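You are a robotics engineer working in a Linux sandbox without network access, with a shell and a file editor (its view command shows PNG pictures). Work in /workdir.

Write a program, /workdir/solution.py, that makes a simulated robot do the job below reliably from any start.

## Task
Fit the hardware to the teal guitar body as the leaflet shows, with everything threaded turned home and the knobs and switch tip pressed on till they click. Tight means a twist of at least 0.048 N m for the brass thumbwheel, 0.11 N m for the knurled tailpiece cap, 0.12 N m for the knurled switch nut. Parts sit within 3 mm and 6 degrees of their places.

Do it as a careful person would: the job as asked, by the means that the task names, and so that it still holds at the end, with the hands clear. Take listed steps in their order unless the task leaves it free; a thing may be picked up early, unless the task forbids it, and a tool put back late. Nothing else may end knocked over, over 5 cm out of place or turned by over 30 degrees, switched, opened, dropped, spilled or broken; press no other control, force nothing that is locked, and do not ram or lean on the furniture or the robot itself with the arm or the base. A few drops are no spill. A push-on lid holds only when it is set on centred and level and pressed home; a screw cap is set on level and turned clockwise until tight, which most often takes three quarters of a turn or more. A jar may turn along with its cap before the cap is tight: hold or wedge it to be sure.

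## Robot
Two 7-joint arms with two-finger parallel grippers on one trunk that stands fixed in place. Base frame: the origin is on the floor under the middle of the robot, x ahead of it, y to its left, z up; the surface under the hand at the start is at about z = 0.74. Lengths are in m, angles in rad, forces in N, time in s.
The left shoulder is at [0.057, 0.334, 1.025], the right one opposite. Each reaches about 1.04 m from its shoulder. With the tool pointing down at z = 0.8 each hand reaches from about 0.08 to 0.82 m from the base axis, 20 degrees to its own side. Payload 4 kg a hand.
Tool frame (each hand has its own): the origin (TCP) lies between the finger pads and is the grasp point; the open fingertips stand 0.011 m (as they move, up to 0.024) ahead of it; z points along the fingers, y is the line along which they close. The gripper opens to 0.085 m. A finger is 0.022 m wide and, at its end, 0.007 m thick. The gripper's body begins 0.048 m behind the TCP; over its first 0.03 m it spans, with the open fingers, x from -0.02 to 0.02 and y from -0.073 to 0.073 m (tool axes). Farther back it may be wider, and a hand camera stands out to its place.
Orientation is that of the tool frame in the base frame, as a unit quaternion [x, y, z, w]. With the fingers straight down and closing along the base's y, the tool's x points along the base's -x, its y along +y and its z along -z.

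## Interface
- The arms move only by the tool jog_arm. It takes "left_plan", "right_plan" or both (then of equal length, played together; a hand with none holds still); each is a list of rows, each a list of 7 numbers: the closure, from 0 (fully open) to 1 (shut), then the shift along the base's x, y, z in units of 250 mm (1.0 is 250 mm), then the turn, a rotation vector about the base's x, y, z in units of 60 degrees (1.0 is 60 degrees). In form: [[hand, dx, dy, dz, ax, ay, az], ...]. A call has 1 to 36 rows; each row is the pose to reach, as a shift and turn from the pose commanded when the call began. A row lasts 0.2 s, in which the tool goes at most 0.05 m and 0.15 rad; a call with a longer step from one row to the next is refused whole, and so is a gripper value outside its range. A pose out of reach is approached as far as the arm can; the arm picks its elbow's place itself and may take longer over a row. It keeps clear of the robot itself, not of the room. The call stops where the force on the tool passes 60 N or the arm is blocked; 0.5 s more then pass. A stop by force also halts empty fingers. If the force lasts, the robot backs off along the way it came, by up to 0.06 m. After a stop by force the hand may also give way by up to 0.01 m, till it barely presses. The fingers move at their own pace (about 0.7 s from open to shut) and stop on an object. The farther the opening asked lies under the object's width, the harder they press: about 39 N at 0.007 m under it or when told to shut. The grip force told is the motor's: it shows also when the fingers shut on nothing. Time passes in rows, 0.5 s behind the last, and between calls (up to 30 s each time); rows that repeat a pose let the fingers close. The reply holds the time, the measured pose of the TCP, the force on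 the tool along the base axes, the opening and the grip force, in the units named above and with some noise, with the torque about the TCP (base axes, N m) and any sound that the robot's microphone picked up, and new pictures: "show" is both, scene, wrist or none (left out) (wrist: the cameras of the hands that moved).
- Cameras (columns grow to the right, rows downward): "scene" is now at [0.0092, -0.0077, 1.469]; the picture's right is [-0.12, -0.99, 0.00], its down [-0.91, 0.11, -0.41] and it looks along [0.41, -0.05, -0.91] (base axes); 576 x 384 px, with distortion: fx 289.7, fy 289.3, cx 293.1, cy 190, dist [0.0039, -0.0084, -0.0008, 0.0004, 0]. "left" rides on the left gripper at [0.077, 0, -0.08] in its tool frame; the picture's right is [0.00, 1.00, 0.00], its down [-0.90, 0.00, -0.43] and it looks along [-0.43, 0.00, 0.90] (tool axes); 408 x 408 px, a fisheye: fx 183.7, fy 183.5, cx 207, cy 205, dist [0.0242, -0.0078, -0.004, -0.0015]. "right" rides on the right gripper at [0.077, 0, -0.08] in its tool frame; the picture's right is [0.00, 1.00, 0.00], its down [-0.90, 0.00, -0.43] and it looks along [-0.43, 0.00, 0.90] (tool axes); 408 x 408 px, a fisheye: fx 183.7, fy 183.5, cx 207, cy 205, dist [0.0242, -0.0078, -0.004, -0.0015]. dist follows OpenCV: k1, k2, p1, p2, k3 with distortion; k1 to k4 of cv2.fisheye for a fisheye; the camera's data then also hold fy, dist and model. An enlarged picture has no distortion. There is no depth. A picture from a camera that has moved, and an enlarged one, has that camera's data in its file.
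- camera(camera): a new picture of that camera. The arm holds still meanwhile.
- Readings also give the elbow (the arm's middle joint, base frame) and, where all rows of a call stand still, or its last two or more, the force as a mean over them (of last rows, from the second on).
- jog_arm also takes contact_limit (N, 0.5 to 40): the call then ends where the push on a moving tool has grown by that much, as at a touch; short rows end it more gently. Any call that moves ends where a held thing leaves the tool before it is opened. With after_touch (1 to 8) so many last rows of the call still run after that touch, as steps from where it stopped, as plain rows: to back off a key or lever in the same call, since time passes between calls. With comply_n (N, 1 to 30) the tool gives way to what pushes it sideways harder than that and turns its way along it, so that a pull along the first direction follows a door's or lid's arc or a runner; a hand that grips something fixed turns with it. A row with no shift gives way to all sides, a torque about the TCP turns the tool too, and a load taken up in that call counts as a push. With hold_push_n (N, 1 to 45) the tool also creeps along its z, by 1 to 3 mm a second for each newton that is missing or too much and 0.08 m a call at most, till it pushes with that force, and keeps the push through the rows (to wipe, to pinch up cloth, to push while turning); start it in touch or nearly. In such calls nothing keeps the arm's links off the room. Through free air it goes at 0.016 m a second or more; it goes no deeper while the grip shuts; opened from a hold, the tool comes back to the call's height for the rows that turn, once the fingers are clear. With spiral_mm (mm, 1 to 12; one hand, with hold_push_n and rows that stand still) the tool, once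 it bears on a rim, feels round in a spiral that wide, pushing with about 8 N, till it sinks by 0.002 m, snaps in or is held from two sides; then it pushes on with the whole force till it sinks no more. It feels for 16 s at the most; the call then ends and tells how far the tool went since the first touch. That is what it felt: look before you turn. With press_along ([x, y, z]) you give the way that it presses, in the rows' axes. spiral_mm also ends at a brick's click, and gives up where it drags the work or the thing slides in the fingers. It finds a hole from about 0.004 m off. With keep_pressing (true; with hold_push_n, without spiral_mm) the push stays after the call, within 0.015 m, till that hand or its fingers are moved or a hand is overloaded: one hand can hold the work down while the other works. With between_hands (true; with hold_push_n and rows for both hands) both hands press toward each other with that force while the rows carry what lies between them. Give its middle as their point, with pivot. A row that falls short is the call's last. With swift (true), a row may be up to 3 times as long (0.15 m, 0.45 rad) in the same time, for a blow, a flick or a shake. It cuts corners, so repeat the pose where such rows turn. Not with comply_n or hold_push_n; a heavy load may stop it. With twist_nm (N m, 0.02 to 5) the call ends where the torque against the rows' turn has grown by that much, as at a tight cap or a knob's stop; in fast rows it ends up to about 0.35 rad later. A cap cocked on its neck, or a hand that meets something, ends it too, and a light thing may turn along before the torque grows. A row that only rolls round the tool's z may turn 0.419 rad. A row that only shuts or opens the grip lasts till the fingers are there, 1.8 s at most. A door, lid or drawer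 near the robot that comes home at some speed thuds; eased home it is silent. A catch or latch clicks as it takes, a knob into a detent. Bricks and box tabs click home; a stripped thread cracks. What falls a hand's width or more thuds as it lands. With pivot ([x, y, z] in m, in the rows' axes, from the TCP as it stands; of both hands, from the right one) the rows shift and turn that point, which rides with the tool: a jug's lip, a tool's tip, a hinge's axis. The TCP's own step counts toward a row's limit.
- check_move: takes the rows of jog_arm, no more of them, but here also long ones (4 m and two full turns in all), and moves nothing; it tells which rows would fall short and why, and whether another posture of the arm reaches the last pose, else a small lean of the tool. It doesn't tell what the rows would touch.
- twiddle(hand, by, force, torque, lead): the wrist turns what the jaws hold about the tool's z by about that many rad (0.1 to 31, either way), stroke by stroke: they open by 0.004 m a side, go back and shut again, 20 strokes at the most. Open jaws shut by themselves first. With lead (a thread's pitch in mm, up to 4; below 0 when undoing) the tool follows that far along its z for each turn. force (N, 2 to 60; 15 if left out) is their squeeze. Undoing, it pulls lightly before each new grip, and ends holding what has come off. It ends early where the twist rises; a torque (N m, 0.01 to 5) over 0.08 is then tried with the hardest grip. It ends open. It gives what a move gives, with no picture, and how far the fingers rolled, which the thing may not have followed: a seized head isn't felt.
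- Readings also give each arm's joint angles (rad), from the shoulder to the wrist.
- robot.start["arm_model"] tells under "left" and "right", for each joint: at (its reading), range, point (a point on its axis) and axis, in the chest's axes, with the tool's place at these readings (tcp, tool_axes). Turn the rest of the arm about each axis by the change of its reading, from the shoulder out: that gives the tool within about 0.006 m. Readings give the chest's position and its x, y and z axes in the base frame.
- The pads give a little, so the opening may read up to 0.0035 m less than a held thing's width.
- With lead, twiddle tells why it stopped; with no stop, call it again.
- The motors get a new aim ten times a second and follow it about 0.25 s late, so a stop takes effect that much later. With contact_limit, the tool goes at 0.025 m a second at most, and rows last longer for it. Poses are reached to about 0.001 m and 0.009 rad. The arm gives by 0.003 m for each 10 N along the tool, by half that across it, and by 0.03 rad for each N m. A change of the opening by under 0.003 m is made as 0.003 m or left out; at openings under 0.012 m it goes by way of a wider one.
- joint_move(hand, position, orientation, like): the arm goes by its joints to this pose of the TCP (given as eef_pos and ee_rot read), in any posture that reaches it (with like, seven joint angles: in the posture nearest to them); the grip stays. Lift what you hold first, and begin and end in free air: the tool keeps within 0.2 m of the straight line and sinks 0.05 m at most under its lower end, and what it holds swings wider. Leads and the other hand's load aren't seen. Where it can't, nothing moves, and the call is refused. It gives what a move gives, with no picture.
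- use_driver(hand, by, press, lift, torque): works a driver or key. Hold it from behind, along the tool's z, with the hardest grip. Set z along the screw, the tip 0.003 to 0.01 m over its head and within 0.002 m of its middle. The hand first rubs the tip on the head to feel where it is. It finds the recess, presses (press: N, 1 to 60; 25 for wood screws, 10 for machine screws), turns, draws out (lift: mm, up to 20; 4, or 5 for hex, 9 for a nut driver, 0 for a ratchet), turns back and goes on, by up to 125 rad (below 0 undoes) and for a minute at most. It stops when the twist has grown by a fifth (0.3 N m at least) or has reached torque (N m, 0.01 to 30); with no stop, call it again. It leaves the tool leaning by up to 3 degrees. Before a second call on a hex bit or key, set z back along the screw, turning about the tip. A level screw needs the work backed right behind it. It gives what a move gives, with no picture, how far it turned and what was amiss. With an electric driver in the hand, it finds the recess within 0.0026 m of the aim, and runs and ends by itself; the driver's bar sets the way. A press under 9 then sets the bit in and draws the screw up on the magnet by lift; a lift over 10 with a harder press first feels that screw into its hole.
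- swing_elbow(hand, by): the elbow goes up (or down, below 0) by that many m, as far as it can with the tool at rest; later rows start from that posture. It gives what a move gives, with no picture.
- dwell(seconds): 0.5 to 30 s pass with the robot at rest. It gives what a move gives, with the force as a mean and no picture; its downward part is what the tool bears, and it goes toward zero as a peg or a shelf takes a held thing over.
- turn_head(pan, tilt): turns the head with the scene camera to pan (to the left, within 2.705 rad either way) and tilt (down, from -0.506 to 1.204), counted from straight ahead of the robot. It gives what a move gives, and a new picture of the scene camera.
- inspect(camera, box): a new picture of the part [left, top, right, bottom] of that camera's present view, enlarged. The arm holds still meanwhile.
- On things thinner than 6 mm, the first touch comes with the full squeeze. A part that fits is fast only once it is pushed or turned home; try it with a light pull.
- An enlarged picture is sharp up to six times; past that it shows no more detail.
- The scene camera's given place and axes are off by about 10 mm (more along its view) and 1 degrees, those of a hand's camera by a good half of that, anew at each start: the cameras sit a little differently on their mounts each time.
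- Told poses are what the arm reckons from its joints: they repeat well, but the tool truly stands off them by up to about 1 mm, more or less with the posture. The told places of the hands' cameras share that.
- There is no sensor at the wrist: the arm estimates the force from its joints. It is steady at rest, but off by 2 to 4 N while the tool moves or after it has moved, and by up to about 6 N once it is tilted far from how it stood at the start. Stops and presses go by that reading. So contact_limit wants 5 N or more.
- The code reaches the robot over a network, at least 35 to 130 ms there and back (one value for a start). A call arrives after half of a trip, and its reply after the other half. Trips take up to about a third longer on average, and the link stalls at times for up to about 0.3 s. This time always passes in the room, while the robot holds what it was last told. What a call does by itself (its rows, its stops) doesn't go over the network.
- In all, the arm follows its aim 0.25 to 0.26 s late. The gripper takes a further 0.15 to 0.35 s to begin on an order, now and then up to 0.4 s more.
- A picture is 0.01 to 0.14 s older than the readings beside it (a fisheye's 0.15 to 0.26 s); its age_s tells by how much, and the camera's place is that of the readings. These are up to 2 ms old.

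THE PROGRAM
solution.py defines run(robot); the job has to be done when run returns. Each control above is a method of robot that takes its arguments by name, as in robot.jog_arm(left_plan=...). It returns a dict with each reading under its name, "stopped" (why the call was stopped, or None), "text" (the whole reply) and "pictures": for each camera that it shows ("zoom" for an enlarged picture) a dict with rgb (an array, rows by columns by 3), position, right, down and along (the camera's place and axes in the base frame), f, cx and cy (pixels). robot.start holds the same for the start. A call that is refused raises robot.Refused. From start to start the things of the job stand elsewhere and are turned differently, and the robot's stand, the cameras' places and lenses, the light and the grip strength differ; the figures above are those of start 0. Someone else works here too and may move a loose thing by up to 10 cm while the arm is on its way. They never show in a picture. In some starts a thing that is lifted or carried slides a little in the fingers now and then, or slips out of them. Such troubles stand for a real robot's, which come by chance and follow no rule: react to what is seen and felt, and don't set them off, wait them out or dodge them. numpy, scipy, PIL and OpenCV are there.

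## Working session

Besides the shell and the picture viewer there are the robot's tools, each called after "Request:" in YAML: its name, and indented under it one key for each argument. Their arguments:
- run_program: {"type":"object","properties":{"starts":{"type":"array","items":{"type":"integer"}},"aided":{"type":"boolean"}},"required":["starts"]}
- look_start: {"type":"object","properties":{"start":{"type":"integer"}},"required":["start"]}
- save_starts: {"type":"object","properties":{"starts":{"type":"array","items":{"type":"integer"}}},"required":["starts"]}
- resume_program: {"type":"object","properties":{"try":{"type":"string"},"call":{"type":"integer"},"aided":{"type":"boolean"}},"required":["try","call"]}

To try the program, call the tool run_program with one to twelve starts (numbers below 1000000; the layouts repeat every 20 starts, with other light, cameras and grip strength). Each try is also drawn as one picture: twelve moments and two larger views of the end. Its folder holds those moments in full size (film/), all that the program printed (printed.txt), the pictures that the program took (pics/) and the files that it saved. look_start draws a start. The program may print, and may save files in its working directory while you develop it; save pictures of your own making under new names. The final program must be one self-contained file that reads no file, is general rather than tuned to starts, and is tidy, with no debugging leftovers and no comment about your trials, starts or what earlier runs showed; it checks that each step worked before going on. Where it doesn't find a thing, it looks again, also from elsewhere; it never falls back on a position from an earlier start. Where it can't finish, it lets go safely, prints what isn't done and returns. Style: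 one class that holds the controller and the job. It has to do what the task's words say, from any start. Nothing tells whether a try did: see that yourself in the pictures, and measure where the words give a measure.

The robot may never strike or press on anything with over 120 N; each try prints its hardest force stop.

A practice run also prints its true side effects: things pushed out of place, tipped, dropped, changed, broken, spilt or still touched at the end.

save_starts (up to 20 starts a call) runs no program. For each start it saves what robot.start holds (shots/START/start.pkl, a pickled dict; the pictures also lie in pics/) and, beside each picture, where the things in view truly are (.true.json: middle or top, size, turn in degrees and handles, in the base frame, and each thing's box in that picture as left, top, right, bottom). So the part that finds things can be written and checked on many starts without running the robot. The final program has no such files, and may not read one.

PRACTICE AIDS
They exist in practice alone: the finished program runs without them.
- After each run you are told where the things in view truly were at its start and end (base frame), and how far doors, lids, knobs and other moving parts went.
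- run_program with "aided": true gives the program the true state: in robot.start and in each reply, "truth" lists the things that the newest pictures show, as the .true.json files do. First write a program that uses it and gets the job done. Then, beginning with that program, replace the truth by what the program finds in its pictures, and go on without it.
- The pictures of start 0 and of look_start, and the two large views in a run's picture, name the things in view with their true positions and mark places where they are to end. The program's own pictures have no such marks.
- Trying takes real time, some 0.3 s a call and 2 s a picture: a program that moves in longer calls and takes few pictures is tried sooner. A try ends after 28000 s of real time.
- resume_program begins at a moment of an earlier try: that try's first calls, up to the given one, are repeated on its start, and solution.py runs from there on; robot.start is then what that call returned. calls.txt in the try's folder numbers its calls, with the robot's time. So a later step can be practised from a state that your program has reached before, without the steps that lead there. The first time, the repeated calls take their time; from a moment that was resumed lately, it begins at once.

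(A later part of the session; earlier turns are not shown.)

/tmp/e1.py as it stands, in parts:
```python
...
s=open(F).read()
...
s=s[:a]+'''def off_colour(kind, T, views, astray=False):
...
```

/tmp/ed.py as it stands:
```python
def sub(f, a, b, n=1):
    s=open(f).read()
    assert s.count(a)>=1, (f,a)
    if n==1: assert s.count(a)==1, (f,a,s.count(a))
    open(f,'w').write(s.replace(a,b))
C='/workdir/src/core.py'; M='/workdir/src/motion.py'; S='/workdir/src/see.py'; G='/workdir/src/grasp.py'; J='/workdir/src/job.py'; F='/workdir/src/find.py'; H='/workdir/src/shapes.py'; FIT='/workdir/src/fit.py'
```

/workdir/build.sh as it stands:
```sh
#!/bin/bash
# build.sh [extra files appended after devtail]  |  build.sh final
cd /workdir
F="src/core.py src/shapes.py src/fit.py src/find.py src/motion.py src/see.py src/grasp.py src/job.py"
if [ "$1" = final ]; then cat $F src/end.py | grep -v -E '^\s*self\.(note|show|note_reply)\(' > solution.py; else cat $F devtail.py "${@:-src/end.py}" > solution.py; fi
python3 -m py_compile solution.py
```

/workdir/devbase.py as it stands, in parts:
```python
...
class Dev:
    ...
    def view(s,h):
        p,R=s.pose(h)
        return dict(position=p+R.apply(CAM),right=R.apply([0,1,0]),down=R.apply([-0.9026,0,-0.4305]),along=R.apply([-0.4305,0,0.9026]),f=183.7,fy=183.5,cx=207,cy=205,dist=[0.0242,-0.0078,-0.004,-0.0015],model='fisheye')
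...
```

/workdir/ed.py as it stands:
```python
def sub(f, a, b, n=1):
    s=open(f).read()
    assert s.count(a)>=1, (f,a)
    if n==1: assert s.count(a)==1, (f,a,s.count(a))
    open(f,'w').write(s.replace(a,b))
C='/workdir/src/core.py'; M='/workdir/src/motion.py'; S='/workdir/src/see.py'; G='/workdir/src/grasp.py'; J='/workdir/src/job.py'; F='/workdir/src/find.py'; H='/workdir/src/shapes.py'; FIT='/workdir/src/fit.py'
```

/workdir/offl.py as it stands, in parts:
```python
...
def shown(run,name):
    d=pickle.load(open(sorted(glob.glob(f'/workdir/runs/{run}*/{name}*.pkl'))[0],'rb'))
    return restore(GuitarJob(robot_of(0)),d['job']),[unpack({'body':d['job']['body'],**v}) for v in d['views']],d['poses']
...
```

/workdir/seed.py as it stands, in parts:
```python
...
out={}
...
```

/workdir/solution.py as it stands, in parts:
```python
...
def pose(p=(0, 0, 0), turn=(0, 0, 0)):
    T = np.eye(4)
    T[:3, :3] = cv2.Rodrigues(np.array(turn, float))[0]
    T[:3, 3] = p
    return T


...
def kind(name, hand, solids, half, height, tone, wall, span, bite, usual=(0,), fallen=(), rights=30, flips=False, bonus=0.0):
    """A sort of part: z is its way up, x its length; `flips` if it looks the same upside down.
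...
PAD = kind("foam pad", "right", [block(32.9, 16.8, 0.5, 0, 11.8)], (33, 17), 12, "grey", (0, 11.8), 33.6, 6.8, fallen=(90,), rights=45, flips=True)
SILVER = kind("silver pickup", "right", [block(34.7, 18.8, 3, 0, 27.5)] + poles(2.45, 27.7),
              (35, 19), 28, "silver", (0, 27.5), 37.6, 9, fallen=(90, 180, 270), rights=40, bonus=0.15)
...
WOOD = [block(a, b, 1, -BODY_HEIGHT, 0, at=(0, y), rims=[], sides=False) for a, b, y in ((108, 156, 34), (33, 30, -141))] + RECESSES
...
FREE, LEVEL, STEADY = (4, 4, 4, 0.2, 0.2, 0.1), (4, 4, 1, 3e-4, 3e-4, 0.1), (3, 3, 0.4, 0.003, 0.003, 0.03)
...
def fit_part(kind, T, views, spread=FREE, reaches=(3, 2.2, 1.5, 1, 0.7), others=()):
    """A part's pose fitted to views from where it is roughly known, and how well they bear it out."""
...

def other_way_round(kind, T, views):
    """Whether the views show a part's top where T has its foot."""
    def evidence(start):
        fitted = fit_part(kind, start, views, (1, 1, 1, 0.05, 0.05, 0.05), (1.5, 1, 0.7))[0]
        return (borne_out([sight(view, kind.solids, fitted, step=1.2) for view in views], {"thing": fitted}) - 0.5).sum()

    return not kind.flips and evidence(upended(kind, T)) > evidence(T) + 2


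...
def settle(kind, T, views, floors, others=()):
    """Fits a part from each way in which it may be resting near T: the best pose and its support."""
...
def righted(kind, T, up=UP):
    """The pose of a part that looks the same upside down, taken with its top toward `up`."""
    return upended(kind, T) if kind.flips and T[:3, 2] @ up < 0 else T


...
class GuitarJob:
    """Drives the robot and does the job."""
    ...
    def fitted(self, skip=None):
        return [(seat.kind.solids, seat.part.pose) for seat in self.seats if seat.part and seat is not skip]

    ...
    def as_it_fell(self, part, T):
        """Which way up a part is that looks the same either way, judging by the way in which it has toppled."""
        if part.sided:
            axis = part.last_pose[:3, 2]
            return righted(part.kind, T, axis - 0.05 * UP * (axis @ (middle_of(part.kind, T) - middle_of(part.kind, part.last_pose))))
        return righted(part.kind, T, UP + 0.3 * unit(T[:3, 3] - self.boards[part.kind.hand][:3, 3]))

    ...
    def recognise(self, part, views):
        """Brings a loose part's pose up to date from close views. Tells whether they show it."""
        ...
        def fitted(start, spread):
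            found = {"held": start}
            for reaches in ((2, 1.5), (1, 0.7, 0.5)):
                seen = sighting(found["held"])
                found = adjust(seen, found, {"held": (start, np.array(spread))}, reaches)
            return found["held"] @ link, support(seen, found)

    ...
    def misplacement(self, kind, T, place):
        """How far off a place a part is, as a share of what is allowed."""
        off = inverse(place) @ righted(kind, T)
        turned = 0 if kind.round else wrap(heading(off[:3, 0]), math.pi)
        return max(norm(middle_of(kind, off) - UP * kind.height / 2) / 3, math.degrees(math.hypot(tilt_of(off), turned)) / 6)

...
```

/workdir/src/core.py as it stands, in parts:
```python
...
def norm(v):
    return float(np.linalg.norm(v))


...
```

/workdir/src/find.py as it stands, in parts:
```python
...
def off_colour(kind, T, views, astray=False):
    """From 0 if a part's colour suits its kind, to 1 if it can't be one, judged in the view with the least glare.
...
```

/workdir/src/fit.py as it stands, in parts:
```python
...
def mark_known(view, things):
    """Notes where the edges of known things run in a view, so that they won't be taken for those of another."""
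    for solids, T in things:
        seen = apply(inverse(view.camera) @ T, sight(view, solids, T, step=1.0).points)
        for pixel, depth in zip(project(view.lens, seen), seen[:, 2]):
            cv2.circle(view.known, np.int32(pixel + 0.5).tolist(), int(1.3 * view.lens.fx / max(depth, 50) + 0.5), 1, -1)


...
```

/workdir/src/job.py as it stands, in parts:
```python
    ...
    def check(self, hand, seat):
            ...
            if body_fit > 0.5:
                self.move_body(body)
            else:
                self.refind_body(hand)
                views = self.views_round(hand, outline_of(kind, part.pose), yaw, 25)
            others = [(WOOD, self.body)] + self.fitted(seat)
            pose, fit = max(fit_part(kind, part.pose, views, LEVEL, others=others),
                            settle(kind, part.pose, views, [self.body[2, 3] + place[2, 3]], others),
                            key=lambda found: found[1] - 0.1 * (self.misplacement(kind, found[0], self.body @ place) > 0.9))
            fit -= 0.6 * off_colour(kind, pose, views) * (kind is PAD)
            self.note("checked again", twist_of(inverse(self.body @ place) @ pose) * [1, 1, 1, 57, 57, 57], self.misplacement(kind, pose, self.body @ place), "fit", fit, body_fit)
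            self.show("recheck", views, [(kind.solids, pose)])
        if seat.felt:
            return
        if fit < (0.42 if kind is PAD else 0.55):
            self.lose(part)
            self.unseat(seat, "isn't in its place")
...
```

View /tmp/o.png

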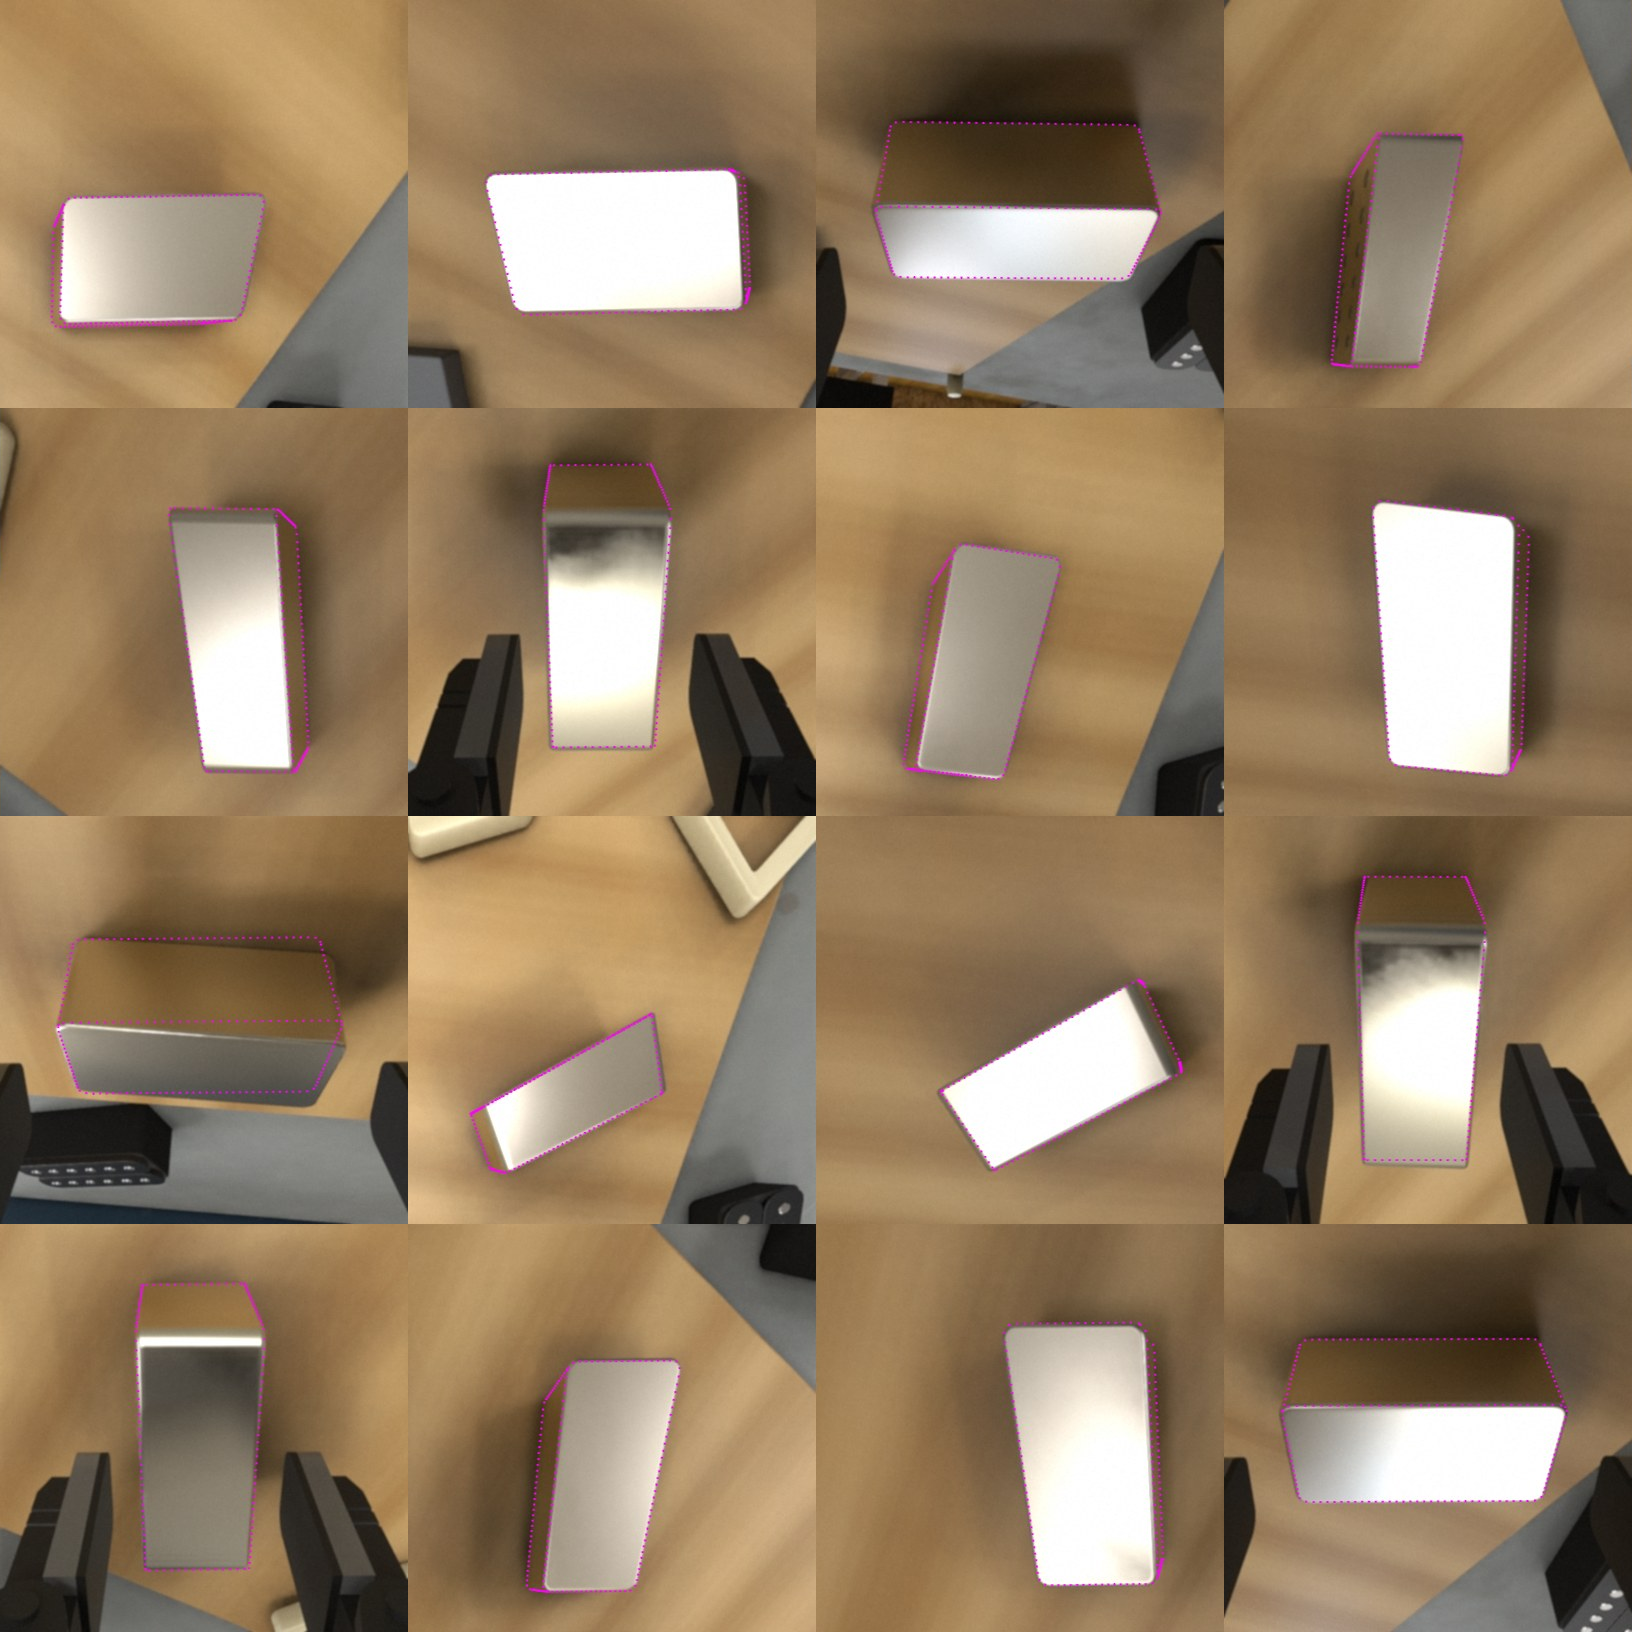

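```bash
cd /workdir; cat > /tmp/e3.py <<'EOF'
exec(open('/workdir/ed.py').read())
sub(F,'''def other_way_round(''','''def two_faced(kind, T):
    """Whether a part's top looks like its foot, as it lies."""
    return kind.flips or (kind is SILVER and abs(T[2, 2]) < 0.5)


def other_way_round(''')
sub(F,'return not kind.flips and evidence','return not two_faced(kind, T) and evidence')
sub(M,'if kind.flips and T[:3, 2] @ up < 0','if two_faced(kind, T) and T[:3, 2] @ up < 0')
sub(S,'''        if part.sided:
            axis''','''        if part.sided or (part.kind is SILVER and part.last_pose is not None):
            axis''')
EOF
python3 /tmp/e3.py; cat > /tmp/t5.py <<'EOF'
exec(open('/workdir/offl.py').read())
GuitarJob.show=lambda *a:None
GuitarJob.note=lambda s,*a:None
for run,name in (('035_start32','119'),('035_start32','131'),('035_start32','122')):
    j,views,poses=shown(run,name); p=[p for p in j.parts if p.kind is SILVER][0]
    print(p.pose[:3,2],p.last_pose[:3,2],'was',poses[0][:3,2],end=' '); ok=j.recognise(p,views); print(ok,p.fit,p.pose[:3,2] if ok else '')
j,views,poses=shown('035_start39','142'); _,views,_=shown('035_start39','143')
st=j.seats[1]; kind=PAD; place=st.pose; others=[(WOOD,j.body)]+j.fitted(st); part=st.part
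pose_,fit=max(fit_part(kind, part.pose, views, LEVEL, others=others),settle(kind, part.pose, views, [j.body[2, 3] + place[2, 3]], others),key=lambda found: found[1] - 0.1 * (j.misplacement(kind, found[0], j.body @ place) > 0.9))
print(fit,j.misplacement(kind,pose_,j.body@place))
EOF
python3 /tmp/t5.py; ./build.sh; timeout 500 python3 mock0.py 5 2>&1 | sort | uniq -c | tail -5; ./build.sh final; cp src/* old/src_035/; cp solution.py old/final_036.py; md5sum solution.py
```

```text
[0.71 0.71 0.  ] [0.71 0.71 0.  ] was [-0.71 -0.7  -0.  ] True 0.7794544165883559 [0.71 0.7  0.  ]
[0.87 0.5  0.  ] [0.87 0.5  0.  ] was [0.86 0.5  0.05] True 0.848963791878169 [0.86 0.5  0.05]
[0. 0. 1.] [0. 0. 1.] was [ 0.  0. -1.] False 0.5204696405593457 
0.7188339165195701 1.2645290123376904
      1   usable &= length > 0.03 * view.lens.fx / np.linalg.norm(seen, axis=1)
      1 /workdir/solution.py:489: RuntimeWarning: divide by zero encountered in divide
      1 Not done: switch tip.
      1 START 5 calls 2898 pics 373 sim 4501 cpu 201 plan 1.2 []
     40 Setback: the switch tip didn't go on.
1691452b02ce11da957fa0d421837ce6  solution.py
```

```bash
cd /workdir; cat > /tmp/t6.py <<'EOF'
exec(open('/workdir/offl.py').read())
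GuitarJob.show=lambda *a:None
GuitarJob.note=lambda s,*a:None
cases=[('035_start39','142','143')]
for f in sorted(glob.glob('runs/03[345]_start*/*_recheck.pkl')): cases.append((f.split('/')[1],)+(f.split('/')[2][:3],)*2)
for run,a,b in cases:
    j,_,_=shown(run,a); _,views,poses=shown(run,b)
    seats=[s for s in j.seats if s.part and not s.done]
    if not seats: continue
    st=min(seats,key=lambda s:norm((j.body@s.pose-poses[0])[:3,3])); kind=st.kind
    if kind is not PAD: continue
    place=st.pose; others=[(WOOD,j.body)]+j.fitted(st); part=st.part; out=[]
    for mark in (0,1):
        if mark:
            for v in views: mark_known(v,[(WOOD,j.body)])
        for P,f in (fit_part(kind, part.pose, views, LEVEL, others=others),settle(kind, part.pose, views, [j.body[2, 3] + place[2, 3]], others)):
            out.append('%.2f/%.2f'%(f-0.6*off_colour(kind,P,views),j.misplacement(kind,P,j.body@place)))
    print(run,b,*out)
EOF
python3 /tmp/t6.py
```

```text
035_start39 143 0.61/0.45 0.72/1.26 0.65/0.51 0.71/0.87
033_start20 008 0.78/0.57 0.82/0.59 0.64/0.54 0.77/1.04
033_start20 013 0.15/0.90 0.15/0.90 -0.14/0.55 -0.07/3.78
033_start23 006 -0.09/0.36 -0.10/0.38 -0.20/0.53 -0.20/0.52
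033_start24 018 0.61/0.21 0.61/0.21 0.60/0.23 0.60/0.23
033_start25 012 0.72/0.17 0.72/0.17 0.60/0.19 0.61/0.19
034_start32 008 0.74/0.51 0.74/0.51 0.71/0.39 0.71/0.39
034_start34 009 0.79/0.68 0.79/0.68 0.80/0.69 0.80/0.69
034_start34 014 -0.18/0.47 -0.13/2.78 -0.14/0.13 -0.11/0.96
034_start38 012 -0.32/0.43 0.26/1.31 -0.30/0.43 -0.30/0.43
034_start39 008 0.75/0.16 0.75/0.16 0.75/0.16 0.75/0.16
034_start43 006 -0.06/0.70 -0.06/0.70 -0.25/0.43 -0.21/0.55
035_start39 143 0.70/0.50 0.70/0.50 0.68/0.48 0.68/0.48
```

```bash
cd /workdir; sed -i 's/found\[1\] - 0.1 \* (self.misplacement/found[1] - 0.2 * (self.misplacement/' src/job.py; python3 - <<'EOF'
exec(open('/workdir/ed.py').read())
sub(FIT,'''    usable &= length > 0.03 * view.lens.fx / np.linalg.norm(seen, axis=1)''','''    usable &= length * np.linalg.norm(seen, axis=1) > 0.03 * view.lens.fx''')
EOF
./build.sh final; cp src/* old/src_035/; cp solution.py old/final_036.py; grep -n "0.2 \* (self.misplacement" solution.py; tail -22 solution.py
```

```text
2072:                            key=lambda found: found[1] - 0.2 * (self.misplacement(kind, found[0], self.body @ place) > 0.9))
    def work(self):
        for hand in HANDS:
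            if not self.persist(hand, lambda: self.get_ready(hand), lambda: True, 3):
                return
        for seat in self.seats:
            hand = seat.kind.hand
            if not self.persist(hand, lambda: self.fit(hand, seat), lambda: seat.done, 40):
                self.persist(hand, lambda: self.recover(hand), lambda: True, 2)
                return

    def finish(self):
        """Takes both hands clear and tells what is left undone."""
        for hand in sorted(self.working):
            self.persist(hand, lambda: self.park(hand), lambda: True, 3)
        undone = [seat.kind.name for seat in self.seats if not seat.done]
        print("Not done: " + ", ".join(undone) + "." if undone else "All parts are fitted.")


def run(robot):
    job = GuitarJob(robot)
    job.work()
    job.finish()
```

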